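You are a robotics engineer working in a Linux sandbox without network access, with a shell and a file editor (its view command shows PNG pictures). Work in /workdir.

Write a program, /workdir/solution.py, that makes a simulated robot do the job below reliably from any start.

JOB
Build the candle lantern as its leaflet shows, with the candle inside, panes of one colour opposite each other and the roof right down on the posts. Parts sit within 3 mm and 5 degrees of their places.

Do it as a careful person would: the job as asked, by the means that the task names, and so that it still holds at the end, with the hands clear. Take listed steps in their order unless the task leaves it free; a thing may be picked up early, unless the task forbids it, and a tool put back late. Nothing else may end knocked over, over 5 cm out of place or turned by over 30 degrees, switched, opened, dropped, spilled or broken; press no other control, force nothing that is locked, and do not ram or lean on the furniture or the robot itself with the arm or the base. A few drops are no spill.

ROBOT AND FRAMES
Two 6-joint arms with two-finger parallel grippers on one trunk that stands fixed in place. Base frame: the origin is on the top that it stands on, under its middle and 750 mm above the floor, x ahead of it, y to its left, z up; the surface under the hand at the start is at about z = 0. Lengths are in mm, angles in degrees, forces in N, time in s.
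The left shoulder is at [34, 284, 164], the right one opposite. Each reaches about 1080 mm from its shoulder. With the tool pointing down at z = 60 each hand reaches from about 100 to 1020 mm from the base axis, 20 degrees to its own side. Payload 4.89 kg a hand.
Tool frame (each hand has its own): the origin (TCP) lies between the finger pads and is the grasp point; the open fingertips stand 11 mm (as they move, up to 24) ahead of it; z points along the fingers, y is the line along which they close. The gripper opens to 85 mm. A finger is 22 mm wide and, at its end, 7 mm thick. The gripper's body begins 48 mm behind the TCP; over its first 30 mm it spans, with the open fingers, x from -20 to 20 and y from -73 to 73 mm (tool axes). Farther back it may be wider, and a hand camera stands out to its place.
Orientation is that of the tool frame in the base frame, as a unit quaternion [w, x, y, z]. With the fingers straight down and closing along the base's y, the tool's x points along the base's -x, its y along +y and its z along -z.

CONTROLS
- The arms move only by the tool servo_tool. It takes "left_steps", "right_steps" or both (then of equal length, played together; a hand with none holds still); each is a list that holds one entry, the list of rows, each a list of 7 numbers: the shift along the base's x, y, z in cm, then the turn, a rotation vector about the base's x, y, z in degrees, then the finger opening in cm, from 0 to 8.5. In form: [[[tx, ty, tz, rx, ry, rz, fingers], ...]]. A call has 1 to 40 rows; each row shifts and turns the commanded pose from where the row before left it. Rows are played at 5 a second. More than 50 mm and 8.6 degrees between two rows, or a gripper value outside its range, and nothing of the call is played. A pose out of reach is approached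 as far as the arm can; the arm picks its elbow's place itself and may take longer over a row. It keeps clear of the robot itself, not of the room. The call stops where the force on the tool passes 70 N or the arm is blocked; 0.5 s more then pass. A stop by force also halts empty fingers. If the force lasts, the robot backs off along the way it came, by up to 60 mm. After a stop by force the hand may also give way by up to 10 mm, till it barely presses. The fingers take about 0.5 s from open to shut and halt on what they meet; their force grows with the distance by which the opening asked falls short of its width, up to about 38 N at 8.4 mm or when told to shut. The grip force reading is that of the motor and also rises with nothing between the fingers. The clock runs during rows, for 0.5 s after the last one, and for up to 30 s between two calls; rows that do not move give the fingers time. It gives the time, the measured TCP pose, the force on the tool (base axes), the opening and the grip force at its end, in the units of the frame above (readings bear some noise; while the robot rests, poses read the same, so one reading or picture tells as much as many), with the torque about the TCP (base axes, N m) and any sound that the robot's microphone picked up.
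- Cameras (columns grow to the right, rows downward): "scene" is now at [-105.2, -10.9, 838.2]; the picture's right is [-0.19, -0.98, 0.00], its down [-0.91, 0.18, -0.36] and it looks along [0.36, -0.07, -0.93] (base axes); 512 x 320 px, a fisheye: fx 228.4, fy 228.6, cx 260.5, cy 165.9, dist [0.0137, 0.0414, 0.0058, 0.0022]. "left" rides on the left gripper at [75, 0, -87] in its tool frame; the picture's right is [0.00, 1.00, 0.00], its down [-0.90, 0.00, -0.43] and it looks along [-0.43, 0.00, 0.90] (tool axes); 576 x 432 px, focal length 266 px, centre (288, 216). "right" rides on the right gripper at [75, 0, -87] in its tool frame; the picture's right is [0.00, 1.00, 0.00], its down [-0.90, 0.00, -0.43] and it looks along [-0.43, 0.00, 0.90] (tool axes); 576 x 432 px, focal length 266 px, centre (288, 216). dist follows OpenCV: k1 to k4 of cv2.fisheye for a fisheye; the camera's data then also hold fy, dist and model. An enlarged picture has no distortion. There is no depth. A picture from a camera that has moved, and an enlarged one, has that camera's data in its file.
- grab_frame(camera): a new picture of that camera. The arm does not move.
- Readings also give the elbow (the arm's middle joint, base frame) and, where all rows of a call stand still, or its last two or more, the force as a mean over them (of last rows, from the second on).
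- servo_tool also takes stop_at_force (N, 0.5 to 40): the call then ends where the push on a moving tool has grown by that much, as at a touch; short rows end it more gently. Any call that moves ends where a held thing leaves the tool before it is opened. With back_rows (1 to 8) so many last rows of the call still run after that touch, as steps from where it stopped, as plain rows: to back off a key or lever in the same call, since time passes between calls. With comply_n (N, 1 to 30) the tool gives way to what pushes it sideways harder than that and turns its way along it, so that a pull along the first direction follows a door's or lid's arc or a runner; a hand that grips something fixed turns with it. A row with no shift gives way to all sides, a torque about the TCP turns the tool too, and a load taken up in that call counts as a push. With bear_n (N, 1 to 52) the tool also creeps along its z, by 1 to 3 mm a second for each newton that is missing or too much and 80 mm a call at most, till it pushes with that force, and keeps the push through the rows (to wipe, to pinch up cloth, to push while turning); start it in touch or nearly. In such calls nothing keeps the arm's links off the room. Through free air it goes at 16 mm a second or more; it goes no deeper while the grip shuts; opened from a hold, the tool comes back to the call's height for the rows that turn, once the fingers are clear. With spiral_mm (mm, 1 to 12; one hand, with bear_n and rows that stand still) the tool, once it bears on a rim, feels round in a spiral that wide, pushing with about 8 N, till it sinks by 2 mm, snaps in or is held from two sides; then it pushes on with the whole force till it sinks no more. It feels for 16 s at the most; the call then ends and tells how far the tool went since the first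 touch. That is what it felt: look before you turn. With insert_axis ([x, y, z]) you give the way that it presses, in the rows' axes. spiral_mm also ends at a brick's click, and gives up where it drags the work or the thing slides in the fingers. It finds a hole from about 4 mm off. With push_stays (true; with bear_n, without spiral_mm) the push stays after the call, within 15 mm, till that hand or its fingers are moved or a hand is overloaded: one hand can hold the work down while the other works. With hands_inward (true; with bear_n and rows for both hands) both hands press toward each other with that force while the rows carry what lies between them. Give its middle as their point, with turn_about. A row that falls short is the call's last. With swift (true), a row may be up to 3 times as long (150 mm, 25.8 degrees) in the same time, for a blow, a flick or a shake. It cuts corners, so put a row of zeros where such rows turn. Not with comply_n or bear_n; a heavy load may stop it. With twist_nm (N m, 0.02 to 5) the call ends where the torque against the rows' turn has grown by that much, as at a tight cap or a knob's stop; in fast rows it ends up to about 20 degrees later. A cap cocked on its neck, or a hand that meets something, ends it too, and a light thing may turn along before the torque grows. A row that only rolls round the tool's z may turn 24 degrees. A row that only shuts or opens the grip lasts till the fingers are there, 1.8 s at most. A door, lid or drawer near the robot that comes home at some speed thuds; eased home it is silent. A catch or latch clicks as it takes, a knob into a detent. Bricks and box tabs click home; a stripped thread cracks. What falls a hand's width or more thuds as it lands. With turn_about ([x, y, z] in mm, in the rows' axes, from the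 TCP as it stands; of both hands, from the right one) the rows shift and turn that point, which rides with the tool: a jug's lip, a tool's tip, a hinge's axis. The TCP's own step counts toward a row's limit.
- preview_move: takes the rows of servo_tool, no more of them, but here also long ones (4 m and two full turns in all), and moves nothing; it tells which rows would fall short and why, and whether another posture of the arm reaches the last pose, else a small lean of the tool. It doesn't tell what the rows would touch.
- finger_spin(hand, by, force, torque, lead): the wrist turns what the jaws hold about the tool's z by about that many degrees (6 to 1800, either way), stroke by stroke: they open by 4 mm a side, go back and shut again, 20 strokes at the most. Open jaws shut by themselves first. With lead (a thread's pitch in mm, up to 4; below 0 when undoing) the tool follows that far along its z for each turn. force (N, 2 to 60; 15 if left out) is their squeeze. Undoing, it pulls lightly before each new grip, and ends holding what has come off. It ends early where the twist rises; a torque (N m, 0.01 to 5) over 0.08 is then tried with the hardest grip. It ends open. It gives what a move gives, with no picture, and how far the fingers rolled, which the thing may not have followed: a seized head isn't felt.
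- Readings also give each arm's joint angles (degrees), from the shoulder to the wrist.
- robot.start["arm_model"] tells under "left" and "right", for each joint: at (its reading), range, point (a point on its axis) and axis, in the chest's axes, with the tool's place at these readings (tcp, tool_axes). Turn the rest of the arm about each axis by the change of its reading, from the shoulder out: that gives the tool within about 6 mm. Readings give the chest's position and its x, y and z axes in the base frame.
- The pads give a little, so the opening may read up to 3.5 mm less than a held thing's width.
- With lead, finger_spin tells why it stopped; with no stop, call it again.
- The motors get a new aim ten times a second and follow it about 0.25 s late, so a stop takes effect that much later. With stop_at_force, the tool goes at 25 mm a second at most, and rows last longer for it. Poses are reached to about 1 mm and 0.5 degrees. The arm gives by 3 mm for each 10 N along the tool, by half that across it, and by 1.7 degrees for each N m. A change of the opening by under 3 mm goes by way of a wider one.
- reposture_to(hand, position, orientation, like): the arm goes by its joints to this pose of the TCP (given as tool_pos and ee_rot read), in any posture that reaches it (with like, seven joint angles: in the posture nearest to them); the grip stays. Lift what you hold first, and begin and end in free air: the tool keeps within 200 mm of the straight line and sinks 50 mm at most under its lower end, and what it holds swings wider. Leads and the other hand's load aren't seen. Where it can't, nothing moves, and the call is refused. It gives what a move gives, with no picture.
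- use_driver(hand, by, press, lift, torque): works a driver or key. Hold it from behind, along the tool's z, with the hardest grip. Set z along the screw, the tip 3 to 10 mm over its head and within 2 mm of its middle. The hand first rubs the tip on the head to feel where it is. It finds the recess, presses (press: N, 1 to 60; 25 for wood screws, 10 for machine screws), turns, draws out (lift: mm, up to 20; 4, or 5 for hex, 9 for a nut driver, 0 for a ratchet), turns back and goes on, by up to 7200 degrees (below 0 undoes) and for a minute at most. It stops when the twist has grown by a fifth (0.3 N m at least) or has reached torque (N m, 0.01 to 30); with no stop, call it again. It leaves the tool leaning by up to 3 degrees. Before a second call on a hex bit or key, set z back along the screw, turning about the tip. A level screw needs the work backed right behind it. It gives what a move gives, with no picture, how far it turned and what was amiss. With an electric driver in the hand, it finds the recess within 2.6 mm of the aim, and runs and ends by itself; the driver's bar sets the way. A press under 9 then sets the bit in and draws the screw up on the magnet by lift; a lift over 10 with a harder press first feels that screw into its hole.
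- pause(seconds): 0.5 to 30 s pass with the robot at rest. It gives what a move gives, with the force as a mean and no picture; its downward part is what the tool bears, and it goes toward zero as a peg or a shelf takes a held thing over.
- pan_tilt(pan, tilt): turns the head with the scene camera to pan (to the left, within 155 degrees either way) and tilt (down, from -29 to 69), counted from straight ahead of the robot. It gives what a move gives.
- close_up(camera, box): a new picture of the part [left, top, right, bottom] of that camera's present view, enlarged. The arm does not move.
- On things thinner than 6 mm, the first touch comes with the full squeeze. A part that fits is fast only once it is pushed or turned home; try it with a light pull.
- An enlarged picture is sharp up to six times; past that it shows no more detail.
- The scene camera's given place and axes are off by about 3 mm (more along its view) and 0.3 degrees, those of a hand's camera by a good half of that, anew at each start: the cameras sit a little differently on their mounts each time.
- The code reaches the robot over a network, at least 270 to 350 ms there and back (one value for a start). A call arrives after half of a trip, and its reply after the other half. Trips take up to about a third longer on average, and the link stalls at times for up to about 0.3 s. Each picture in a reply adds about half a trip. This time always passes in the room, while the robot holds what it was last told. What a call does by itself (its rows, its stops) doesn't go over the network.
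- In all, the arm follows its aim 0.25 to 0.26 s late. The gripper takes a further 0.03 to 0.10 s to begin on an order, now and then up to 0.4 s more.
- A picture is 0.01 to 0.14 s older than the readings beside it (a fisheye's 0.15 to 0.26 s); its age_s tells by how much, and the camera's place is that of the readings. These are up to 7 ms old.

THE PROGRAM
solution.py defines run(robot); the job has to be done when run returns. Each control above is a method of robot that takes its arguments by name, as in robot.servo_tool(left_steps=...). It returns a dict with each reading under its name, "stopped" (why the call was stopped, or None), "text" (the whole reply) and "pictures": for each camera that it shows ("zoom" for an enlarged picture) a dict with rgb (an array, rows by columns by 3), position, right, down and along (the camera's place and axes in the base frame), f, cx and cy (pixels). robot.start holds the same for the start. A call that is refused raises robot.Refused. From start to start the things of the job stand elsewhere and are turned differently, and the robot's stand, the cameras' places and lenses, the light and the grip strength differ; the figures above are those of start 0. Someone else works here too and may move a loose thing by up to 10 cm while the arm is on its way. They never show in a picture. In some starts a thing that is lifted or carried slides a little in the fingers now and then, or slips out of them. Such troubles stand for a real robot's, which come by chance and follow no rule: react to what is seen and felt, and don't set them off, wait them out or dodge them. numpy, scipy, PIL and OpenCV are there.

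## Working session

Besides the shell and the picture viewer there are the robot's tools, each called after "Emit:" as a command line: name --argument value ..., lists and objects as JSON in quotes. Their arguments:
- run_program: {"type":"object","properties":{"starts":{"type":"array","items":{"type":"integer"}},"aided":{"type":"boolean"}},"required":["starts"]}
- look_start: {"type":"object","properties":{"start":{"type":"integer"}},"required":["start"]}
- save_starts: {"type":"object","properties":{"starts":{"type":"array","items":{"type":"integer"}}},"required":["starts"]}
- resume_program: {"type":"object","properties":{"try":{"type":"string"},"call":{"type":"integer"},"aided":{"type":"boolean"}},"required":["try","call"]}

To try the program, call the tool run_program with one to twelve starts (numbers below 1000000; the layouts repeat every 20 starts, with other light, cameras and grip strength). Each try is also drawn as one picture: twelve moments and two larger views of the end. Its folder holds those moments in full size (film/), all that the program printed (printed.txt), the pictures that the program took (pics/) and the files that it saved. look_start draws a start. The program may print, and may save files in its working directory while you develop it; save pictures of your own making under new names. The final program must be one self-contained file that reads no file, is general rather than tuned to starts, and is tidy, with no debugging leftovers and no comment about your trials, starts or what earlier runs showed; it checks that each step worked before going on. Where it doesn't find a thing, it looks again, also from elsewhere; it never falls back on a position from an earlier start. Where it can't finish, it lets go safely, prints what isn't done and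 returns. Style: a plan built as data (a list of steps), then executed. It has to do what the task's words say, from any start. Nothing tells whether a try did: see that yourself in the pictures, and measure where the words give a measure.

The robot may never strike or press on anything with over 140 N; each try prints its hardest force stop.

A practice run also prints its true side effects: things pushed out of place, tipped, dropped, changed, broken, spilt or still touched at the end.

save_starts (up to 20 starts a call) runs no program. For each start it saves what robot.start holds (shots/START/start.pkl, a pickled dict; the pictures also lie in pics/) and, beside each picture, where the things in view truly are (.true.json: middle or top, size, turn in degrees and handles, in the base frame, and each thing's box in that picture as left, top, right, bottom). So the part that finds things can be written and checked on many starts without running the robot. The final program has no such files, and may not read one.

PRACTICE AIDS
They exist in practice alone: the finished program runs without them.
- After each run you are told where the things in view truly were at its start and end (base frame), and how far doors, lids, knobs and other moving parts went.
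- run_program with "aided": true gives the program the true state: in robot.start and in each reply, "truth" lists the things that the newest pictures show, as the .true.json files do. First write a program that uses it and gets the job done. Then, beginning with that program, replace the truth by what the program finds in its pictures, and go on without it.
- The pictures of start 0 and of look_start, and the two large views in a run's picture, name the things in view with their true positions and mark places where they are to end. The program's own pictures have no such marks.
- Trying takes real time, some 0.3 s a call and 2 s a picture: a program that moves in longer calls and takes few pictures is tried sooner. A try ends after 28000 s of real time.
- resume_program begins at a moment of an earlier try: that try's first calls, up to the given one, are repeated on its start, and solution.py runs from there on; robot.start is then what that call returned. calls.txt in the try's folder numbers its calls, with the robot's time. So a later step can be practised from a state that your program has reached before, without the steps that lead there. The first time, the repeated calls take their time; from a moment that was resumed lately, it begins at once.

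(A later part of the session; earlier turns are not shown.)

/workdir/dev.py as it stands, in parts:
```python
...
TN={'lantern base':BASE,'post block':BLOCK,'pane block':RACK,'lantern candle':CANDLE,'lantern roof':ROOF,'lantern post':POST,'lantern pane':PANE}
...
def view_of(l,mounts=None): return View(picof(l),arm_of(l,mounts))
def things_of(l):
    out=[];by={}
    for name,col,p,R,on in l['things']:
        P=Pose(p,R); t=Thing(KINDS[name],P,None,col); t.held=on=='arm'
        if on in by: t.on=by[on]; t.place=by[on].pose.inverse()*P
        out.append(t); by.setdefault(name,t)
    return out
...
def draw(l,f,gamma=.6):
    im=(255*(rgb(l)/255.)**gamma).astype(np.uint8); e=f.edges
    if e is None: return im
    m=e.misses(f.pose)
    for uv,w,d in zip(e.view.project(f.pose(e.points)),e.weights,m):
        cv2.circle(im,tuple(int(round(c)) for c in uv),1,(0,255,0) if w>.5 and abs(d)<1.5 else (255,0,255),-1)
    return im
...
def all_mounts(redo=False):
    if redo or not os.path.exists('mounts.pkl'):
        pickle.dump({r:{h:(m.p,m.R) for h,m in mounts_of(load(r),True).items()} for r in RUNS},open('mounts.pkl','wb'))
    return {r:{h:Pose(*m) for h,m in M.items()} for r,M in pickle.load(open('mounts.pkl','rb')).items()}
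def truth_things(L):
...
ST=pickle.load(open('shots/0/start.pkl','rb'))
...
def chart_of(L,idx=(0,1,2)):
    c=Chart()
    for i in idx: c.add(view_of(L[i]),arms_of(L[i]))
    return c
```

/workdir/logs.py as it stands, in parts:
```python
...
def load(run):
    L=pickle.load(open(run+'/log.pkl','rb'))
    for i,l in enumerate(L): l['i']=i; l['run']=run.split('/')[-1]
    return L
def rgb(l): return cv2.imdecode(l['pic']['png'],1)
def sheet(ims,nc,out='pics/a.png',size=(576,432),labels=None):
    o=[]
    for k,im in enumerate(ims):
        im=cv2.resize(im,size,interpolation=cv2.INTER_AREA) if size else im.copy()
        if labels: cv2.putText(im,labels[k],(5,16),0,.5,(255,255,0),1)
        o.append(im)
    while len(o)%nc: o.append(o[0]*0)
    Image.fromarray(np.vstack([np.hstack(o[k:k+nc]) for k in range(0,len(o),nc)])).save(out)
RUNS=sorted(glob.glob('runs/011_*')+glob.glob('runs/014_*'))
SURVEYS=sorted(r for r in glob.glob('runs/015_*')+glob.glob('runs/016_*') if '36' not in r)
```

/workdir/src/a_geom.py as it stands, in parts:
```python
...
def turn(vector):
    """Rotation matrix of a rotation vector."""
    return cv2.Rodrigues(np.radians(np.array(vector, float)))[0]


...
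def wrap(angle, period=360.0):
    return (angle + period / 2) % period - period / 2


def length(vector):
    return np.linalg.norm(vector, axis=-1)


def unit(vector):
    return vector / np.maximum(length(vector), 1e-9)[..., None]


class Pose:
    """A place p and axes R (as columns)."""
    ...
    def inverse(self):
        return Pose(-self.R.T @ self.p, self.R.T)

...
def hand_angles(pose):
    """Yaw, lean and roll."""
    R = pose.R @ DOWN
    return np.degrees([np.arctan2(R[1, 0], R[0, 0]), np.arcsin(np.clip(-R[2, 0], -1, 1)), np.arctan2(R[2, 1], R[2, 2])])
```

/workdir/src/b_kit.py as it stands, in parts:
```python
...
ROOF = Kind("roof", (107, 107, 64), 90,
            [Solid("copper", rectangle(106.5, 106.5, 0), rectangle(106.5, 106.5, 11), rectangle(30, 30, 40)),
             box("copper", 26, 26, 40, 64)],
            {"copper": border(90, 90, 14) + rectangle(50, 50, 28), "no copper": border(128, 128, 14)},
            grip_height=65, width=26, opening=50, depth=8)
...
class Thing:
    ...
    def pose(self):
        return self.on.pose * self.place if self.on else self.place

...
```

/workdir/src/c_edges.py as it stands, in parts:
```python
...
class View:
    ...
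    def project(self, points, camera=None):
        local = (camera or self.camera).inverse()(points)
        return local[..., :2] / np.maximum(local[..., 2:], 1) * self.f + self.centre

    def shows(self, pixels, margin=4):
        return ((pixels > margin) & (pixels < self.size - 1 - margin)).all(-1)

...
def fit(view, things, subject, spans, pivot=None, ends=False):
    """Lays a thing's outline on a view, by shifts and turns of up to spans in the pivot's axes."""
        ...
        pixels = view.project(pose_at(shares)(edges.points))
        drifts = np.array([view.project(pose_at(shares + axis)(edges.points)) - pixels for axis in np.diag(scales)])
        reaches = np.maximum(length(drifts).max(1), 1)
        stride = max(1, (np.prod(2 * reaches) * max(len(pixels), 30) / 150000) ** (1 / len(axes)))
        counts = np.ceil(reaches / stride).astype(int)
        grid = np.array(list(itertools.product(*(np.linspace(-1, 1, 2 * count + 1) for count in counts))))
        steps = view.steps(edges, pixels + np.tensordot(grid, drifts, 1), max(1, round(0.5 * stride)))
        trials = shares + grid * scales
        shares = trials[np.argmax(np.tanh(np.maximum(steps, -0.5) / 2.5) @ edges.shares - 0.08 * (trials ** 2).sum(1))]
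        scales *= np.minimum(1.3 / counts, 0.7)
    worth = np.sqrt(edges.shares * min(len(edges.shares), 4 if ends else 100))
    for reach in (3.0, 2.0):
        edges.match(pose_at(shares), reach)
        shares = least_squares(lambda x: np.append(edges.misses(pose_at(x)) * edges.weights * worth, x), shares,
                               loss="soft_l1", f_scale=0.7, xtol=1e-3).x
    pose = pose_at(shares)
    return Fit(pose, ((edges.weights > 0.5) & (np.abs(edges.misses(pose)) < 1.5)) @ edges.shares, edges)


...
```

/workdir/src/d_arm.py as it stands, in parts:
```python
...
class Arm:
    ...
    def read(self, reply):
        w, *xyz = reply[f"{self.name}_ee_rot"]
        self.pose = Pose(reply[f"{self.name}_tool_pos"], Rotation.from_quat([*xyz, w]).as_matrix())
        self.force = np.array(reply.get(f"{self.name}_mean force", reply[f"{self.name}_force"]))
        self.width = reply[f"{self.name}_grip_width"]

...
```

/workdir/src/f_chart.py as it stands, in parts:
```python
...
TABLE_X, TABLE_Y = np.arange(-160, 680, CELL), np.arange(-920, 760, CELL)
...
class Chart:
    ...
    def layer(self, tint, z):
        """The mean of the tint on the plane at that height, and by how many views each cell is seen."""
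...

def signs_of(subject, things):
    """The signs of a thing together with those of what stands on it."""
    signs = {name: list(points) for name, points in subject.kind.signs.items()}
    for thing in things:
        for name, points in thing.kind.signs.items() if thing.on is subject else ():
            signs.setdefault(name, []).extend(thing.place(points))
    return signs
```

```bash
cd /workdir && cat logs.py t16.py t15.py t12.py t4.py survey_dev.py; ls runs; head -60 layouts.txt
```

```text
import pickle,cv2,numpy as np,glob,re
from PIL import Image
def load(run):
    L=pickle.load(open(run+'/log.pkl','rb'))
    for i,l in enumerate(L): l['i']=i; l['run']=run.split('/')[-1]
    return L
def rgb(l): return cv2.imdecode(l['pic']['png'],1)
def sheet(ims,nc,out='pics/a.png',size=(576,432),labels=None):
    o=[]
    for k,im in enumerate(ims):
        im=cv2.resize(im,size,interpolation=cv2.INTER_AREA) if size else im.copy()
        if labels: cv2.putText(im,labels[k],(5,16),0,.5,(255,255,0),1)
        o.append(im)
    while len(o)%nc: o.append(o[0]*0)
    Image.fromarray(np.vstack([np.hstack(o[k:k+nc]) for k in range(0,len(o),nc)])).save(out)
RUNS=sorted(glob.glob('runs/011_*')+glob.glob('runs/014_*'))
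SURVEYS=sorted(r for r in glob.glob('runs/015_*')+glob.glob('runs/016_*') if '36' not in r)
exec(open('dev.py').read())
import sys
MM=all_mounts(); S={}; bad=[]
for r in RUNS:
    L=load(r); M=MM[r]
    for l in L:
        tag=l['tag'].split()
        if tag[0] not in ('carried','above') or len(tag)<2 or tag[1] not in sys.argv[1:]: continue
        T=things_of(l); v=view_of(l,M); t=[t for t in T if t.held][0]
        c=[u for u in l['truth'] if TN.get(u['name']) is t.kind]
        if not c: continue
        u=min(c,key=lambda u:length(u['centre']-t.middle))
        # centre across the fingers
        loc=v.tool.inverse()*t.pose; loc.p[1]=0; t.place=v.tool*loc
        pivot=Pose(v.tool.p,turn(Z*hand_angles(v.tool)[0]))
        f=fit(v,T,t,[1.5,0,20,0,1,0],pivot,True); 
        mid=f.pose(Z*t.kind.size[2]/2); d=(mid-t.middle)@pivot.R; e=(mid-u['centre'])@pivot.R; n=len(f.edges.points) if f.edges else 0
        ry=turn_vector(f.pose.R@t.pose.R.T)@pivot.R[:,1]
        S.setdefault(l['tag'],[]).append((e[0],e[2],ry,f.support,n))
        if abs(e[0])>1.1 or abs(e[2])>2 or f.support<.5: bad.append((draw(l,f),f"{r[-7:]} {l['i']} {l['tag']} {np.round(e[::2],1)} {ry:.1f} {f.support:.2f} {n}"))
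np.set_printoptions(precision=2,suppress=True,linewidth=200)
for k,v in S.items(): v=np.array(v); print(k.ljust(15),len(v),'mean',v.mean(0),'sd',v.std(0)[:3],'max',abs(v).max(0)[:3],'min',v.min(0)[3:])
print(len(bad))
if bad: sheet([b[0] for b in bad[::max(1,len(bad)//8)][:8]],4,size=(480,360),labels=[b[1] for b in bad[::max(1,len(bad)//8)][:8]],out='pics/b.png')
exec(open('dev.py').read())
import sys
MM=all_mounts(); rng=np.random.default_rng(0); S={}; bad=[]
for r in RUNS:
    L=load(r); M=MM[r]
    for l in L:
        tag=l['tag'].split()
        if tag[0] not in sys.argv[1:] or len(tag)<2: continue
        T=things_of(l); v=view_of(l,M)
        kind={'candle':CANDLE,'post':BLOCK,'pane':RACK,'roof':ROOF}[tag[1]] if tag[0]=='hover' else BASE
        t=[t for t in T if t.kind is kind][0]; tr=truth_pose(l,kind,t.pose.p) or t.pose
        p0=t.place; k=1 if tag[0]=='hover' else .4
        t.place=p0.nudged(np.r_[rng.uniform(-8,8,2),0,0,0,rng.uniform(-5,5)]*k)
        f=fit(v,T,t,np.array([10,10,0,0,0,0 if kind is CANDLE else 7])*k)
        e=(f.pose.p-tr.p)@v.tool.R; dy=wrap(f.pose.yaw-tr.yaw,kind.symmetry)*(kind is not CANDLE); n=len(f.edges.points) if f.edges else 0
        S.setdefault(l['tag'],[]).append((e[0],e[1],dy,f.support,n))
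        if length(e)>1.3 or f.support<.65: bad.append((draw(l,f),f"{r[-7:]} {l['i']} {l['tag']} {np.round(e[:2],1)} {dy:.1f} {f.support:.2f} {n}"))
np.set_printoptions(precision=2,suppress=True,linewidth=200)
for k,v in S.items(): v=np.array(v); print(k.ljust(15),len(v),'mean',v.mean(0),'sd',v.std(0)[:3],'max',abs(v).max(0)[:3],'min',v.min(0)[3:])
for b in bad: print(b[1])
if bad: sheet([b[0] for b in bad[:12]],4,size=(480,360),labels=[b[1] for b in bad[:12]])
exec(open('dev.py').read())
for r in SURVEYS:
    L=load(r); T=truth_things(L); t0=time.time(); c=chart_of(L); out=[]
    for t in T[:5]:
        P=c.places(signs_of(t,T),range(0,t.kind.symmetry,6) if t.kind is not CANDLE else [0],count=2); true=t.place; res=[]
        own=[t]+[u for u in T if u.on is t]
        for p,s in P:
            t.place=p; F=[fit(v,own,t,[12,12,0,0,0,0 if t.kind is CANDLE else 14]) for v,_,_ in c.views]
            f=max(F,key=lambda f:f.support*min(1,len(f.edges.points)/40) if f.edges else 0); res.append((s,f))
        t.place=true; f=res[0][1]
        e=length(f.pose.p-t.pose.p); dy=wrap(f.pose.yaw-t.pose.yaw,t.kind.symmetry)*(t.kind is not CANDLE)
        out.append(f"{t.kind.name[-4:]} {e:2.0f}/{dy:2.0f} {res[0][0]:.2f} {f.support:.2f};{res[1][0]:.2f} {res[1][1].support:.2f}")
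    print(r[-2:],'|'.join(out),f'{time.time()-t0:.1f}')
import pickle, json, glob, time, sys
for f in ('src/a_geom.py','src/b_kit.py','src/c_stub.py','src/d_arm.py','src/e_room.py','transfer_dev.py'): exec(open(f).read())
class Fake:
    class Refused(Exception): pass
    def __init__(s,i): s.start=pickle.load(open(f'shots/{i}/start.pkl','rb'))
    def preview_move(s,**k): return {'text':'every row is in reach'}
def truth(i):
    d={}
    for f in glob.glob(f'shots/{i}/pics/*.true.json'):
        for t in json.load(open(f))['things']: d.setdefault(t['name'],{})[tuple(t['centre'])]=t
    return {k:list(v.values()) for k,v in d.items()}
WALL={0:-597,4:-597,8:-597,1:-645,2:-645,17:-745,16:-845}
def setup(i):
    room=Room(Fake(i)); T=truth(i); tp=lambda t: upright(*t['centre'][:2],0,t['yaw'])
    base=Thing(BASE,tp(T['lantern base'][0]))
    P=np.array([t['centre'] for t in T['lantern post']]).mean(0); block=Thing(BLOCK,upright(P[0],P[1],0,T['lantern post'][0]['yaw']))
    if 'pane block' in T: rack=Thing(RACK,tp(T['pane block'][0]))
    elif i==0: rack=Thing(RACK,upright(248.5,-295,0,-82))
    else:
        P=np.array([t['centre'] for t in T['lantern pane']]).mean(0); rack=Thing(RACK,upright(P[0],P[1],0,T['lantern pane'][0]['yaw']))
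    room.things=[base,block,rack,Thing(CANDLE,tp(T['lantern candle'][0])),Thing(ROOF,tp(T['lantern roof'][0]))]
    room.things+=[Thing(POST,s,block) for s in BLOCK_SOCKETS]+[Thing(PANE,s,rack,c) for s,c in zip(RACK_SLOTS,('amber','blue','blue','amber'))]
    room.sides[0]=min(room.sides[0],WALL.get(i,-547)+5)
    return room,base
if __name__=='__main__':
  room,base=setup(0); R=room.arms[1]
  print(room.gaps(R,[hand_pose([202.7,-144.7,286.6],-6),hand_pose([202,-143.8,267],-6)],hand_balls(40)))
  for i in map(int,sys.argv[1:]):
    room,base=setup(i); t0=time.time()
    for arm in room.arms: arm.aim=arm.pose=room.rests(arm)[1]
    out=[]
    steps=[(CANDLE,'',[RECESS])]+[(POST,'',BASE_SOCKETS)]*4+[(PANE,'amber',GROOVES[0::2])]*2+[(PANE,'blue',GROOVES[1::2])]*2+[(ROOF,'',[POST_TOPS])]
    for kind,col,seats in steps:
        parts=[t for t in room.things if t.kind is kind and t.colour==col and t.on is not base][:1]
        seats=[s for s in seats if not any(t.on is base and length(t.place.p-s.p)<5 for t in room.things)]
        r=room.choose(transfer_options(room,base,parts[0],seats))
        if r is None: out.append(f'{kind.name}:NONE{np.round(parts[0].pose.p[:2])}'); parts[0].on=base; parts[0].place=seats[0]; continue
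        (a,b),rest=r; arm=a.arm; o=room.other(arm); o.aim=o.pose=rest
        out.append(f'{kind.name[:2]}:{arm.name[0]}{hand_angles(a.note)[1]:.0f}{"^" if a.note.p[2]>kind.grip_height+10 else ""}/{-o.side*o.stance(rest)[0]:.0f}')
        parts[0].on=base; parts[0].place=b.note*a.note.inverse(); arm.aim=arm.pose=room.rests(arm)[1]
    print(i,' '.join(out),f'front {room.front:.0f} {time.time()-t0:.1f}s',flush=True)
import pickle
LOG=[]
def log(tag,h,pic,truth):
    d={k:v for k,v in pic.items() if k!='rgb'}; d['png']=cv2.imencode('.png',pic['rgb'])[1]
    LOG.append(dict(tag=tag,hand=h and h.name,tool=h and (h.pose.p,h.pose.R),width=h and h.width,pic=d,truth=truth,things=None,arms=[(a.pose.p,a.pose.R) for a in ARMS]))
def run(robot):
    global ARMS
    room=Room(robot); ARMS=L,R=room.arms
    for h in (L,R): h.move(h.aim.at_height(max(h.aim.p[2],360)))
    for h in (L,R):
        room.travel(h,hand_pose(h.foot*[1,1,0]+[290,-h.side*134,430],0,28),rest=3)
    for h in (L,R):
        r=robot.grab_frame(camera=h.name); log('survey',h,r['pictures'][h.name],r['truth'])
    robot.pan_tilt(pan=0,tilt=69)
    for box in ([156,50,356,250],[116,30,396,290]):
        r=robot.close_up(camera='scene',box=box); log('scene',None,r['pictures']['zoom'],r['truth'])
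    for h in (L,R): room.travel(h,h.pose_in([0,400,400,0,0,0]),rest=3)
    for h in (L,R):
        r=robot.grab_frame(camera=h.name); log('survey2',h,r['pictures'][h.name],r['truth'])
    r=robot.close_up(camera='scene',box=[156,50,356,250]); log('scene2',None,r['pictures']['zoom'],r['truth'])
    pickle.dump(LOG,open('log.pkl','wb'))
002_start1
003_start0
004_start0
005_start0
006_start0
007_start0
008_start0
009_start0
010_start2
011_start1
011_start11
012_start1
013_start2
014_start10
014_start16
014_start21
014_start3
014_start4
014_start5
014_start6
014_start7
015_start20
015_start22
015_start23
015_start24
015_start25
015_start26
015_start27
015_start28
015_start29
015_start30
015_start31
015_start41
016_start32
016_start33
016_start34
016_start35
016_start36
016_start37
016_start38
016_start39
--- 0 [525.8, 195.5, 343.5] [566.5, -417.9, 296.8] [-11.2, 68.8] [-105.2  -10.9  838.2] [0.1, -0.2, 163.7]
   lantern base [313, -35, 14] [116, 116, 28] 158.0 
   lantern post [357, 99, 69] [18, 18, 119] -91.0 
   lantern post [358, 159, 69] [18, 18, 119] -91.0 
   lantern post [298, 159, 69] [18, 18, 119] -91.0 
   lantern post [297, 99, 69] [18, 18, 119] -91.0 
   lantern pane [225, -298, 56] [70, 3, 96] -82.0 
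   lantern pane [320, -286, 56] [70, 3, 96] -82.0 
   lantern pane [272, -292, 56] [70, 3, 96] -82.0 
   lantern candle [188, -136, 28] [40, 40, 55] -6.0 
   lantern roof [154, 138, 32] [107, 107, 64] 171.0 
   wick rod [369, 366, 71] [15, 15, 126] 90.0 
   lantern leaflet [595, -35, 133] [420, 193, 265] -89.0 
   wick rod [313, 368, 71] [15, 15, 126] 90.0 
   wick rod [367, 422, 71] [15, 15, 126] 90.0 
   post block [328, 129, 14] [104, 104, 28] -91.0 
   rod block [340, 395, 20] [100, 100, 40] -90.0 
--- 1 [474.3, 16.1, 285.5] [518.7, -474.7, 277.0] [11.9, 68.8] [-105.3   11.5  838.2] [0.0, -0.1, 164.1]
   lantern base [224, -156, 14] [116, 116, 28] 69.0 
   lantern post [409, 89, 69] [18, 18, 119] -99.0 
   lantern post [418, 148, 69] [18, 18, 119] -99.0 
   lantern post [359, 157, 69] [18, 18, 119] -99.0 
   lantern post [349, 98, 69] [18, 18, 119] -99.0 
   lantern pane [325, -327, 56] [70, 3, 96] -67.0 
   lantern pane [280, -345, 56] [70, 3, 96] -67.0 
   lantern candle [22, -205, 28] [40, 40, 55] -174.0 
   lantern roof [244, 40, 32] [107, 107, 64] -174.0 
   lantern leaflet [509, -206, 133] [420, 193, 265] -81.0 
   post block [384, 123, 14] [104, 104, 28] -99.0 
   pane block [258, -354, 13] [92, 192, 26] -67.0 
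--- 2 [558.0, 57.1, 259.1] [522.8, -375.6, 319.6] [13.6, 68.5] [-105.4   13.2  838.4] [-0.1, -0.0, 164.1]
   lantern base [387, -57, 14] [116, 116, 28] 111.0 
   lantern post [402, 104, 69] [18, 18, 119] -80.0 
   lantern post [392, 163, 69] [18, 18, 119] -80.0 
   lantern post [333, 153, 69] [18, 18, 119] -80.0 
   lantern post [343, 94, 69] [18, 18, 119] -80.0 
   lantern pane [310, -305, 56] [70, 3, 96] -116.0 
   lantern pane [354, -326, 56] [70, 3, 96] -116.0 
   lantern pane [440, -367, 56] [70, 3, 96] -116.0 
   lantern pane [397, -346, 56] [70, 3, 96] -116.0 
   lantern candle [200, -170, 28] [40, 40, 55] 65.0 
   lantern roof [174, 33, 32] [107, 107, 64] 38.0 
   lantern leaflet [610, -52, 133] [420, 193, 265] -88.0 
   post block [367, 129, 14] [104, 104, 28] -80.0 
   wick rod [419, 316, 71] [15, 15, 126] 90.0 
   pane block [375, -336, 13] [92, 192, 26] -116.0 
   rod block [390, 345, 20] [100, 100, 40] -90.0 
--- 3 [485.0, 282.0, 303.4] [534.3, -171.8, 248.6] [-11.9, 58.3] [-92.9 -14.1 849.6] [0.1, 0.1, 164.2]
   lantern base [170, 19, 14] [116, 116, 28] 77.0 
   lantern post [348, 179, 69] [18, 18, 119] -85.0 
   lantern post [343, 239, 69] [18, 18, 119] -85.0 
   lantern post [283, 234, 69] [18, 18, 119] -85.0 
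   lantern post [288, 174, 69] [18, 18, 119] -85.0 
   lantern pane [171, -254, 56] [70, 3, 96] -69.0 
   lantern pane [216, -236, 56] [70, 3, 96] -69.0 
   lantern pane [305, -202, 56] [70, 3, 96] -69.0 
   lantern pane [261, -219, 56] [70, 3, 96] -69.0 
   lantern candle [51, -165, 28] [40, 40, 55] 172.0 
   lantern roof [174, 211, 32] [107, 107, 64] 80.0 
   lantern leaflet [463, -86, 133] [420, 193, 265] -91.0 
```

View /workdir/start0/pics/000_scene.png

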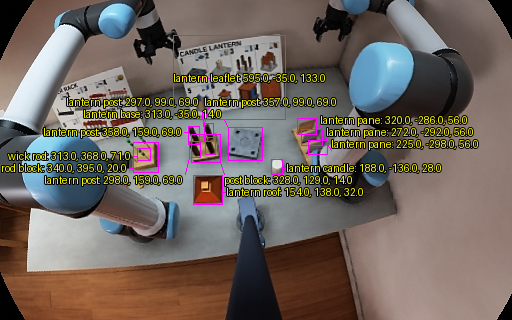

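```bash
cd /workdir && time python3 t16.py pane post; cat runs/014_start7/printed.txt | head -70
```

```text
carried post    40 mean [ 0.03  1.17 -0.18  0.82 31.25] sd [0.38 0.66 0.14] max [1.18 2.97 0.51] min [ 0.66 29.  ]
above post      40 mean [ 0.06  0.99 -0.16  0.83 20.25] sd [0.37 0.66 0.13] max [0.87 2.25 0.55] min [ 0.57 11.  ]
carried pane    38 mean [ 0.19 -0.74 -0.11  0.91  6.39] sd [0.62 3.5  0.23] max [ 1.98 19.01  0.84] min [0.5 3. ]
above pane      38 mean [ 0.12 -1.11 -0.09  0.89  6.61] sd [0.44 3.48 0.21] max [ 1.5  15.94  0.55] min [0.5 5. ]
20
{'lantern base': 1, 'lantern post': 4, 'lantern pane': 4, 'lantern candle': 1, 'lantern roof': 1, 'post block': 1, 'lantern leaflet': 1, 'pane block': 1, 'wick rod': 1, 'rod block': 1}
candle left [ 2. -0.  0.] [-11.  -0.   0.]
   seat True 4 [ 0.   0.6 -0.3] [0.2  2.54 8.02]
post left [-22.  -0.   0.] [-41.  -0.   0.]
   seat True 5 [-0.3  0.3  0.1] [2.19 0.7  4.62]
post left [-22.  -0.   0.] [-41.  -0.   0.]
   SLIDE carried tool [-0.1  2.1  2. ] world [ 1.5  1.5 -2. ] tilt 0 dyaw 0 w 18.1 
   SLIDE above tool [0.4 1.8 2.2] world [ 0.9  1.6 -2.2] tilt 0 dyaw 0 w 18.1 
   seat True 6 [ 0.4 -1.4  0.5] [-0.71  2.74  5.99]
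   SLIDE seated tool [0.3 1.9 2.2] world [ 1.   1.7 -2.2] tilt 1 dyaw 0 w 18.1 
post left [-22.  -0.   0.] [-41.  -0.   0.]
   seat True 6 [0.  0.6 1. ] [2.19 1.86 7.4 ]
post left [-22.  -0.   0.] [-41.  -0.   0.]
  MOVED held0 post block [397. 140.   0.] -112 [396.0, 139.0, 14.0] -110.0 0
   SLIDE held0 tool [-0.2 -2.3 -0.5] world [-0.7 -2.2  0.5] tilt 0 dyaw 1 w 18.1 
   SLIDE carried tool [-0.3 -1.9  2.2] world [-1.  -1.6 -2.2] tilt 0 dyaw 1 w 18.1 
   SLIDE above tool [-0.3 -2.2  2.1] world [-1.2 -1.9 -2.1] tilt 0 dyaw 1 w 18.1 
   seat True 7 [0.8 0.  0.3] [-0.17  0.7   8.07]
   SLIDE seated tool [-0.7 -1.6  1.9] world [-0.5 -1.7 -1.9] tilt 1 dyaw 0 w 18.1 
pane right [55. -0.  0.] [49. -0.  0.]
   seat False 9 [ -0.8   1.  100. ] [-0.6 -0.7  0.9]
   BAD PLACE (array([  8.3, -33.9, 147. ]), 51)
pane right [55. -0.  0.] [49. -0.  0.]
   SLIDE carried tool [ 0.5  1.4 13.9] world [ -1.4   0.6 -13.9] tilt 0 dyaw 0 w 2.7 
   SLIDE above tool [ 0.4  2.2 14. ] world [ -2.    1.2 -14. ] tilt 0 dyaw 0 w 2.7 
   seat True 9 [-0.5 -0.2 -0.1] [ 0.35 -0.57  2.54]
   SLIDE seated tool [ 0.9  2.3 13.9] world [ -2.3   0.9 -13.9] tilt 0 dyaw 0 w 2.7 
pane right [55. -0.  0.] [-41.  -0.   0.]
   seat True 10 [0.  1.5 0. ] [-0.42 -0.8   7.67]
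pane right [55. -0.  0.] [-41.  -0.   0.]
   SLIDE carried tool [-0.4  0.1 10.3] world [  0.4  -0.2 -10.3] tilt 0 dyaw 0 w 2.8 
   SLIDE above tool [-0.1  0.1 11.1] world [  0.1  -0.  -11.1] tilt 0 dyaw 0 w 2.8 
   seat True 11 [ 0.5  0.4 -0.1] [-1.66  0.93  5.04]
   SLIDE seated tool [-0.  -0.2 11. ] world [ -0.1  -0.2 -11. ] tilt 0 dyaw 0 w 2.8 
roof right [122.  -0.   0.] [49. -0.  0.]
   SLIDE held0 tool [-0.2  2.2 -0. ] world [-2. -1.  0.] tilt 0 dyaw 0 w 25.9 
   SLIDE above tool [-1.   1.9  0.2] world [-0.9  2.  -0.2] tilt 0 dyaw 0 w 25.9 
   seat True 12 [-0.6  0.1  0. ] [0.48 0.09 2.16]
   SLIDE seated tool [-0.5  2.3 -0. ] world [-1.4  1.8  0. ] tilt 0 dyaw 0 w 25.9 
real	0m22.631s
user	0m30.703s
sys	0m0.816s
```

View /workdir/pics/b.png

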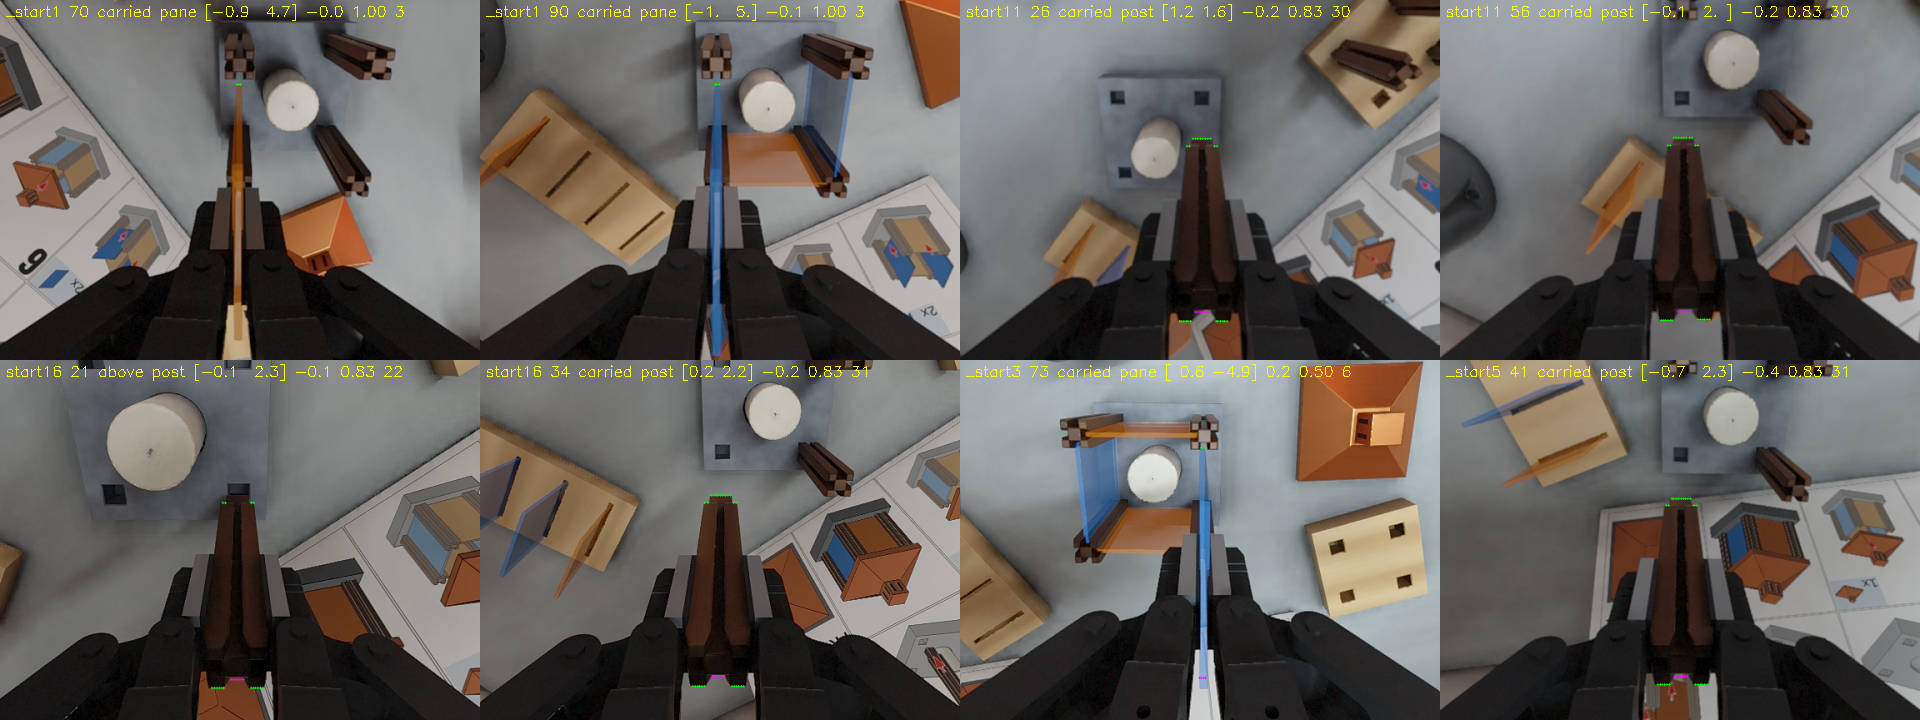

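```bash
cd /workdir && for r in runs/011_* runs/014_*; do awk -v r=$r '/^(candle|post|pane|roof)/{k=$0} /SLIDE (carried|above)/{print r, k, $0}' $r/printed.txt; done | grep -E "candle|roof" | cut -c1-170; echo; for r in runs/011_* runs/014_*; do awk -v r=$r '/^(candle|post|pane|roof)/{k=$0} /SLIDE above/{print r, k, $0}' $r/printed.txt; done | grep -vE "\[ *-?[0-9]+\. +-?0\. +-?0\.\] +\[" | cut -c1-170; head -30 runs/014_start7/calls.txt | cut -c1-200
cat > t18.py <<'E'
exec(open('dev.py').read())
import sys
MM=all_mounts(); S={}; bad=[]
for r in RUNS:
    L=load(r); M=MM[r]
    for l in L:
        tag=l['tag'].split()
        if tag[0] not in ('carried','above') or len(tag)<2 or tag[1] not in sys.argv[1:]: continue
        T=things_of(l); v=view_of(l,M); t=[t for t in T if t.held][0]
        c=[u for u in l['truth'] if TN.get(u['name']) is t.kind]
        if not c: continue
        u=min(c,key=lambda u:length(u['centre']-t.middle))
        loc=v.tool.inverse()*t.pose; loc.p[1]=0; t.place=v.tool*loc
        pivot=Pose(v.tool.p,turn(Z*hand_angles(v.tool)[0]))
        for nm,spans,ends in (('z',[0,0,16,0,0,0],False),('xz',[1.5,0,16,0,1,0],False),('zE',[0,0,16,0,0,0],True)):
            f=fit(v,T,t,spans,pivot,ends)
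            mid=f.pose(Z*t.kind.size[2]/2); d=(mid-t.middle)@pivot.R; e=(mid-u['centre'])@pivot.R; n=len(f.edges.points) if f.edges else 0
            S.setdefault(tag[1]+' '+nm,[]).append((e[0],e[2],d[2],f.support,n))
            if nm=='z' and (abs(e[2])>2 or f.support<.5): bad.append((draw(l,f),f"{r[-7:]} {l['i']} {l['tag']} {np.round(e[::2],1)} {f.support:.2f} {n}"))
np.set_printoptions(precision=2,suppress=True,linewidth=200)
for k,v in S.items(): v=np.array(v); print(k.ljust(15),len(v),'mean',v.mean(0),'sd',v.std(0)[:3],'max',abs(v).max(0)[:3],'min',v.min(0)[3:])
print(len(bad))
if bad: sheet([b[0] for b in bad[::max(1,len(bad)//8)][:8]],4,size=(480,360),labels=[b[1] for b in bad[::max(1,len(bad)//8)][:8]],out='pics/b.png')
E
python3 t18.py candle roof post pane
```

```text
runs/014_start3 candle left [-8. -0.  0.] [-13.  -0.   0.]    SLIDE carried tool [-0.  -2.4  0.2] world [-0.5 -2.4 -0.2] tilt 0 dyaw 0 w 40.0 
runs/014_start3 candle left [-8. -0.  0.] [-13.  -0.   0.]    SLIDE above tool [ 0.5 -2.9  0.2] world [-1.1 -2.7 -0.2] tilt 0 dyaw 0 w 40.0 
runs/014_start7 roof right [122.  -0.   0.] [49. -0.  0.]    SLIDE above tool [-1.   1.9  0.2] world [-0.9  2.  -0.2] tilt 0 dyaw 0 w 25.9 

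runs/014_start3 post left [5. 8. 0.] [-13.   8.   0.]    SLIDE above tool [ 0.  -0.2  2.1] world [-0.4 -0.2 -2.1] tilt 0 dyaw 0 w 17.9 
runs/014_start3 pane right [-69.   8.   0.] [-13.   8.   0.]    SLIDE above tool [-0.  -0.7  6.2] world [-1.  -0.5 -6.1] tilt 1 dyaw 0 w 3.1 
1 0.3 s grab_frame
2 2.0 s servo_tool
3 2.4 s grab_frame
4 3.9 s servo_tool
5 6.4 s servo_tool
6 6.7 s grab_frame
7 9.2 s servo_tool
8 9.5 s grab_frame
9 11.1 s pan_tilt
10 11.4 s close_up
11 12.1 s close_up
12 12.7 s close_up
13 13.6 s preview_move
14 14.0 s preview_move
15 14.6 s preview_move
16 18.3 s servo_tool
17 18.8 s close_up
18 19.5 s preview_move
19 23.0 s servo_tool
20 23.3 s close_up
21 24.1 s preview_move
22 29.6 s servo_tool
23 29.9 s close_up
24 30.5 s preview_move
25 34.3 s servo_tool
26 34.7 s close_up
27 35.6 s preview_move
28 36.1 s preview_move
29 38.9 s servo_tool
30 39.3 s close_up
candle z        20 mean [  0.14   0.54   0.49   0.59 124.65] sd [0.45 1.09 1.13] max [0.88 2.96 3.16] min [  0.35 109.  ]
candle xz       20 mean [  0.11   0.13   0.08   0.63 123.75] sd [1.08 0.76 0.73] max [2.65 1.46 1.46] min [  0.45 109.  ]
candle zE       20 mean [ 0.14  1.06  1.01  0.61 81.45] sd [0.45 1.21 1.26] max [0.88 3.89 4.09] min [ 0.5 59. ]
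post z          80 mean [-0.17  1.16  0.81  0.8  60.19] sd [0.43 0.69 1.26] max [1.3  2.93 2.85] min [ 0.43 34.  ]
post xz         80 mean [ 0.41  0.63  0.28  0.83 59.73] sd [0.75 1.08 1.56] max [2.97 5.6  5.2 ] min [ 0.5 34. ]
post zE         80 mean [-0.17  1.19  0.84  0.79 25.94] sd [0.43 0.71 1.28] max [1.3  2.94 2.89] min [ 0.32 11.  ]
pane z          76 mean [ -0.06   1.1   -0.01   0.75 113.88] sd [0.57 5.35 4.75] max [ 1.42 15.4  15.15] min [ 0.28 74.  ]
pane xz         76 mean [ -0.09   0.9   -0.21   0.76 113.91] sd [1.49 5.57 5.08] max [ 4.3  16.95 16.11] min [ 0.36 75.  ]
pane zE         76 mean [-0.06 -0.13 -1.24  0.79  6.55] sd [0.57 2.77 3.81] max [ 1.42 19.8  19.9 ] min [0. 3.]
roof z          20 mean [ -0.06  -0.16  -0.16   0.72 137.55] sd [0.47 0.76 0.71] max [0.95 1.7  1.31] min [  0.62 125.  ]
roof xz         20 mean [  0.44  -0.26  -0.27   0.9  134.45] sd [0.44 0.54 0.5 ] max [1.28 1.5  1.1 ] min [  0.78 124.  ]
roof zE         20 mean [-0.06  0.18  0.18  0.61 92.8 ] sd [0.47 2.21 2.17] max [0.95 8.3  8.2 ] min [ 0.48 72.  ]
41
```

```bash
cd /workdir && cat > t19.py <<'E'
exec(open('dev.py').read())
import sys
MM=all_mounts(); S={}; bad=[]
for r in RUNS:
    L=load(r); M=MM[r]
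    for l in L:
        tag=l['tag'].split()
        if tag[0]!='after' or len(tag)<2 or tag[1] not in sys.argv[1:]: continue
        T=things_of(l); v=view_of(l,M); base=T[0]
        t=min([t for t in T if t.kind.name==tag[1] and t.on is base],key=lambda t:length((t.pose.p-v.tool.p)[:2]))
        if t.kind is not ROOF: base.place=fit(v,T,base,[2.5,2.5,0,0,0,1.7]).pose
        c=[u for u in l['truth'] if TN.get(u['name']) is t.kind]
        ok=bool(c) and min(length(u['centre']-t.middle) for u in c)<3.5
        for nm,spans,ends in (('z',[0,0,8,0,0,0],False),('xyz',[2,2,8,0,0,0],False)):
            f=fit(v,T,t,spans,None,ends)
            d=(f.pose.p-t.pose.p)@t.pose.R; n=len(f.edges.points) if f.edges else 0
            S.setdefault(tag[1]+' '+nm+str(ok),[]).append((*d,f.support,n))
            if nm=='z' and (abs(d[2])>2 or f.support<.5): bad.append((draw(l,f),f"{r[-7:]} {l['i']} {l['tag']} {ok} {np.round(d[2],1)} {f.support:.2f} {n}"))
np.set_printoptions(precision=2,suppress=True,linewidth=200)
for k,v in S.items(): v=np.array(v); print(k.ljust(15),len(v),'mean',v.mean(0),'sd',v.std(0)[:3],'max',abs(v).max(0)[:4],'min',v.min(0)[3:])
print(len(bad))
if bad: sheet([b[0] for b in bad[::max(1,len(bad)//8)][:8]],4,size=(480,360),labels=[b[1] for b in bad[::max(1,len(bad)//8)][:8]],out='pics/b.png')
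E
python3 t19.py candle roof post pane
```

```text
candle zTrue    10 mean [-0.    0.    0.66  0.93 52.6 ] sd [0.   0.   1.71] max [0.   0.   3.67 1.  ] min [ 0.79 46.  ]
candle xyzTrue  10 mean [ 0.18  0.08  0.44  0.97 51.8 ] sd [0.69 0.52 1.23] max [1.16 0.82 1.96 1.  ] min [ 0.9 46. ]
post zTrue      40 mean [ 0.   -0.    0.46  0.72 70.62] sd [0.   0.   0.64] max [0.  0.  1.9 1. ] min [ 0.55 55.  ]
post xyzTrue    40 mean [-0.    0.07 -0.25  0.73 70.72] sd [0.43 0.4  1.44] max [1.17 1.05 3.24 1.  ] min [ 0.54 55.  ]
pane zTrue      35 mean [-0.    0.   -0.23  0.67 53.14] sd [0.   0.   1.66] max [0.   0.   7.56 0.98] min [ 0.42 47.  ]
pane xyzTrue    35 mean [-3.26  0.   21.71  0.84 53.09] sd [17.68  0.34 15.16] max [31.93  0.66 47.59  1.  ] min [ 0.57 47.  ]
roof zTrue      8 mean [  0.     0.    -0.05   0.76 137.75] sd [0.   0.   1.71] max [0.   0.   3.85 0.93] min [  0.44 132.  ]
roof xyzTrue    8 mean [ -0.54   0.03  -0.74   0.98 137.25] sd [0.75 0.64 0.63] max [1.79 1.36 1.75 1.  ] min [  0.88 132.  ]
pane zFalse     3 mean [-0.   -0.    3.92  0.24 35.67] sd [0.   0.   2.73] max [0.   0.   5.98 0.42] min [ 0.12 33.  ]
pane xyzFalse   3 mean [-0.   -0.12  4.23  0.53 33.67] sd [0.   2.08 3.15] max [0.01 3.04 7.88 0.74] min [ 0.18 30.  ]
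roof zFalse     2 mean [  0.     0.    -7.32   0.43 127.5 ] sd [0.   0.   0.05] max [0.   0.   7.37 0.5 ] min [  0.36 124.  ]
roof xyzFalse   2 mean [ -1.27  -1.18   0.42   0.63 129.5 ] sd [0.25 1.7  4.93] max [1.51 2.88 5.35 0.84] min [  0.42 124.  ]
13
```

View /workdir/pics/b.png

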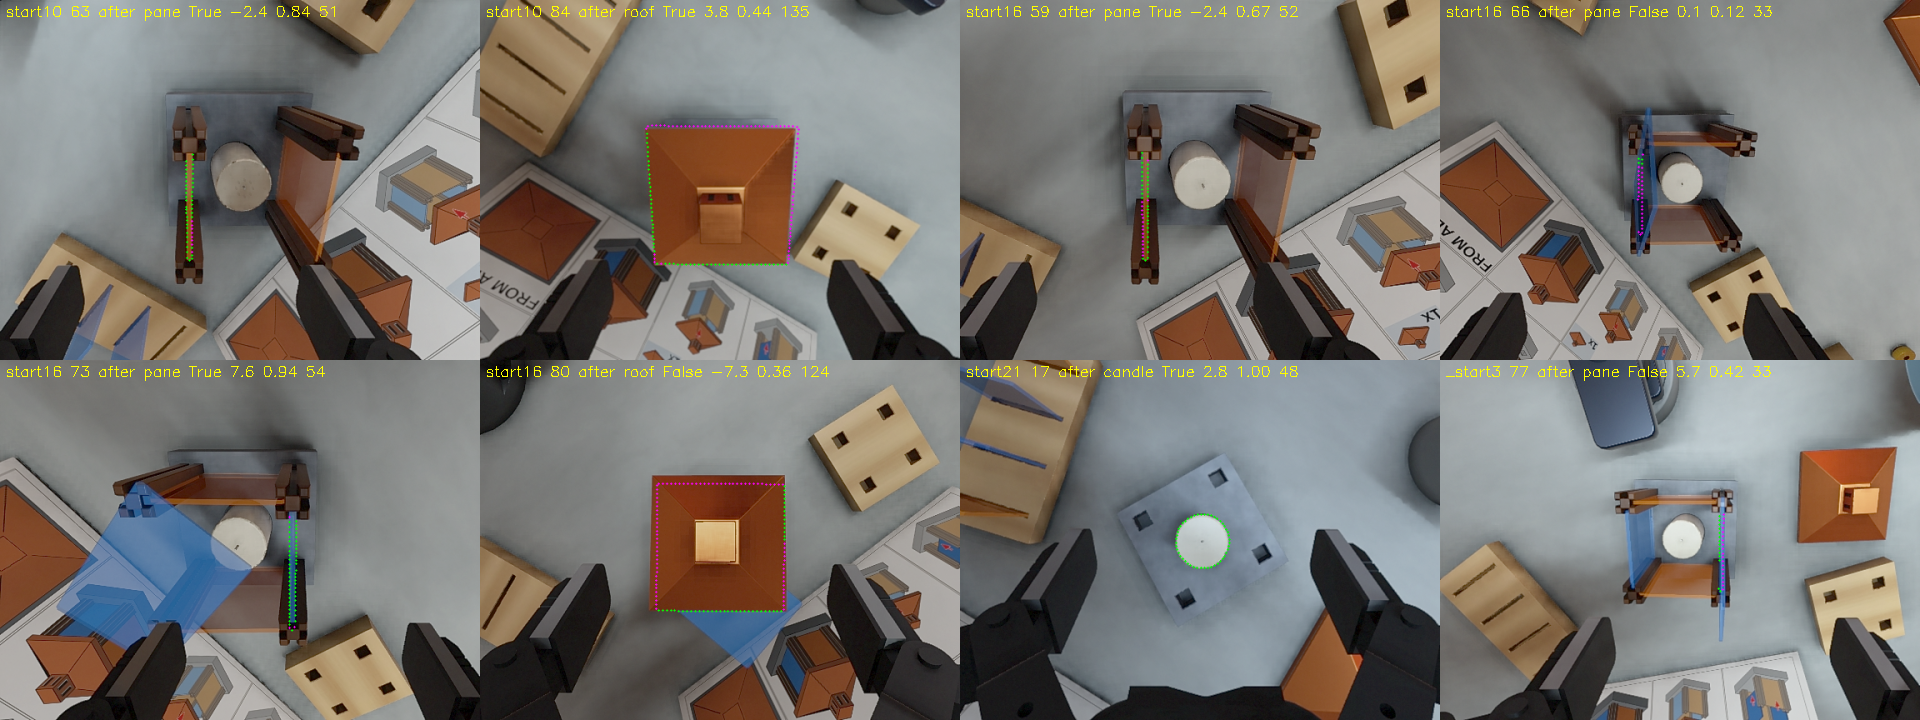

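```bash
cd /workdir && python3 - <<'E'
import re
def sub(f,a,b,n=1):
    s=open(f).read(); assert a in s,(f,a); open(f,'w').write(s.replace(a,b,n))
sub('src/c_edges.py','''                               loss="soft_l1", f_scale=0.7, xtol=1e-3).x''','''                               bounds=(-2.5, 2.5), loss="soft_l1", f_scale=0.7, xtol=1e-3).x''')
sub('src/c_edges.py','''        shares = trials[np.argmax(np.tanh(np.maximum(steps, -0.5) / 2.5) @ edges.shares - 0.08 * (trials ** 2).sum(1))]
''','''        scores = np.tanh(np.maximum(steps, -0.5) / 2.5) @ edges.shares - 0.08 * (trials ** 2).sum(1)
        shares = np.clip(trials[scores.argmax()], -2, 2)
''')
sub('src/f_chart.py','''

def signs_of(''','''
    def open_to(self, start, side):
        """How far the table is seen to go on from y = start to that side, up to the crease at a wall."""
        bright, count = self.layer("bright", 0)
        band = (TABLE_X > 100) & (TABLE_X < 400)
        level = np.ma.median(np.ma.array(bright, mask=count < 0.5)[band], axis=0).filled(np.nan)
        crease = np.minimum(np.roll(level, 6), np.roll(level, -6)) - level
        ends = TABLE_Y[~(crease < 0.3) & ((TABLE_Y - start) * side > 0)]
        return min(ends, key=abs, default=start)

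    def warmth(self, pane):
        """The middling warmth of a pane's colour, over all views of its face."""
        points = pane.pose([(x, 0, z) for x in (-24, -8, 8, 24) for z in (30, 45, 60, 75, 88)])
        values = []
        for view, shades, clear in self.views:
            pixels = view.project(points)
            u, v = pixels[view.shows(pixels)].round().astype(int).T
            face = abs(unit(pane.middle - view.camera.p) @ pane.pose.R[:, 1])
            values += list(shades["warm"][v, u][clear[v, u] > 0]) * int(face * 10)
        return np.median(values) if values else np.nan


def signs_of(''')
E
cat > t20.py <<'E'
exec(open('dev.py').read())
for r in SURVEYS:
    L=load(r); T=truth_things(L); c=chart_of(L)
    print(r[-2:],c.open_to(-404,-1),c.open_to(404,1),np.round([c.warmth(t) for t in T[-4:]],2))
E
python3 t20.py
```

```text
20 -592.0 736.0 [0.83 0.18 0.15 0.73]
22 -644.0 736.0 [ 1.19 -0.11 -0.25  1.09]
23 -540.0 736.0 [0.86 0.21 0.23 0.91]
24 -640.0 736.0 [ 1.14 -0.08 -0.2   0.98]
25 -540.0 736.0 [0.95 0.16 0.1  0.93]
26 -536.0 736.0 [ 1.11 -0.08 -0.11  1.  ]
27 -536.0 736.0 [ 1.15 -0.22 -0.24  1.1 ]
28 -592.0 736.0 [0.8  0.2  0.38 0.93]
29 -540.0 736.0 [ 1.04 -0.12 -0.18  0.91]
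30 -540.0 736.0 [ 0.79  0.01 -0.03  1.01]
31 -588.0 736.0 [0.96 0.09 0.05 0.96]
41 -640.0 736.0 [0.81 0.16 0.18 0.96]
32 -544.0 736.0 [0.94 0.15 0.1  0.83]
33 -540.0 736.0 [ 1.06  0.02 -0.03  0.9 ]
34 -536.0 736.0 [0.95 0.15 0.12 0.86]
35 -540.0 736.0 [0.93 0.13 0.08 0.8 ]
37 -740.0 736.0 [ 1.18 -0.11 -0.17  1.26]
38 -540.0 736.0 [0.9  0.26 0.24 0.92]
39 -544.0 736.0 [0.89 0.29 0.29 0.79]
```

```bash
cd /workdir && python3 - <<'E'
exec(open('dev.py').read())
A=[]
for r in RUNS[:6]:
    for l in load(r):
        if l['tag'].startswith(('above','held0')):
            a=hand_angles(Pose(*l['tool'])); A.append((wrap(a[1],8),a[2]))
A=np.array(A); print(A.mean(0),A.std(0),abs(A).max(0)); print(l['pic'].keys(), rgb(l).shape)
print(ST['pictures'].keys(), {k:(v if k!='rgb' else v.shape) for k,v in ST['pictures']['left'].items()})
E
grep -n "Refused\|refused" runs/01*/printed.txt | head
```

```text
[ 0.08676223 -0.01956385] [0.17068596 0.14599826] [0.43835092 0.38290665]
dict_keys(['position', 'right', 'down', 'along', 'f', 'cx', 'cy', 'age_s', 'png']) (432, 576, 3)
dict_keys(['scene', 'right', 'left']) {'position': array([451.4, 195.4, 431.5]), 'right': array([-1.3e-03,  1.0e+00,  9.0e-04]), 'down': array([9.025e-01, 7.000e-04, 4.308e-01]), 'along': array([ 0.4308,  0.0014, -0.9025]), 'f': 265.7, 'cx': 288.0, 'cy': 216.0, 'age_s': 0.034, 'rgb': (432, 576, 3)}
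```

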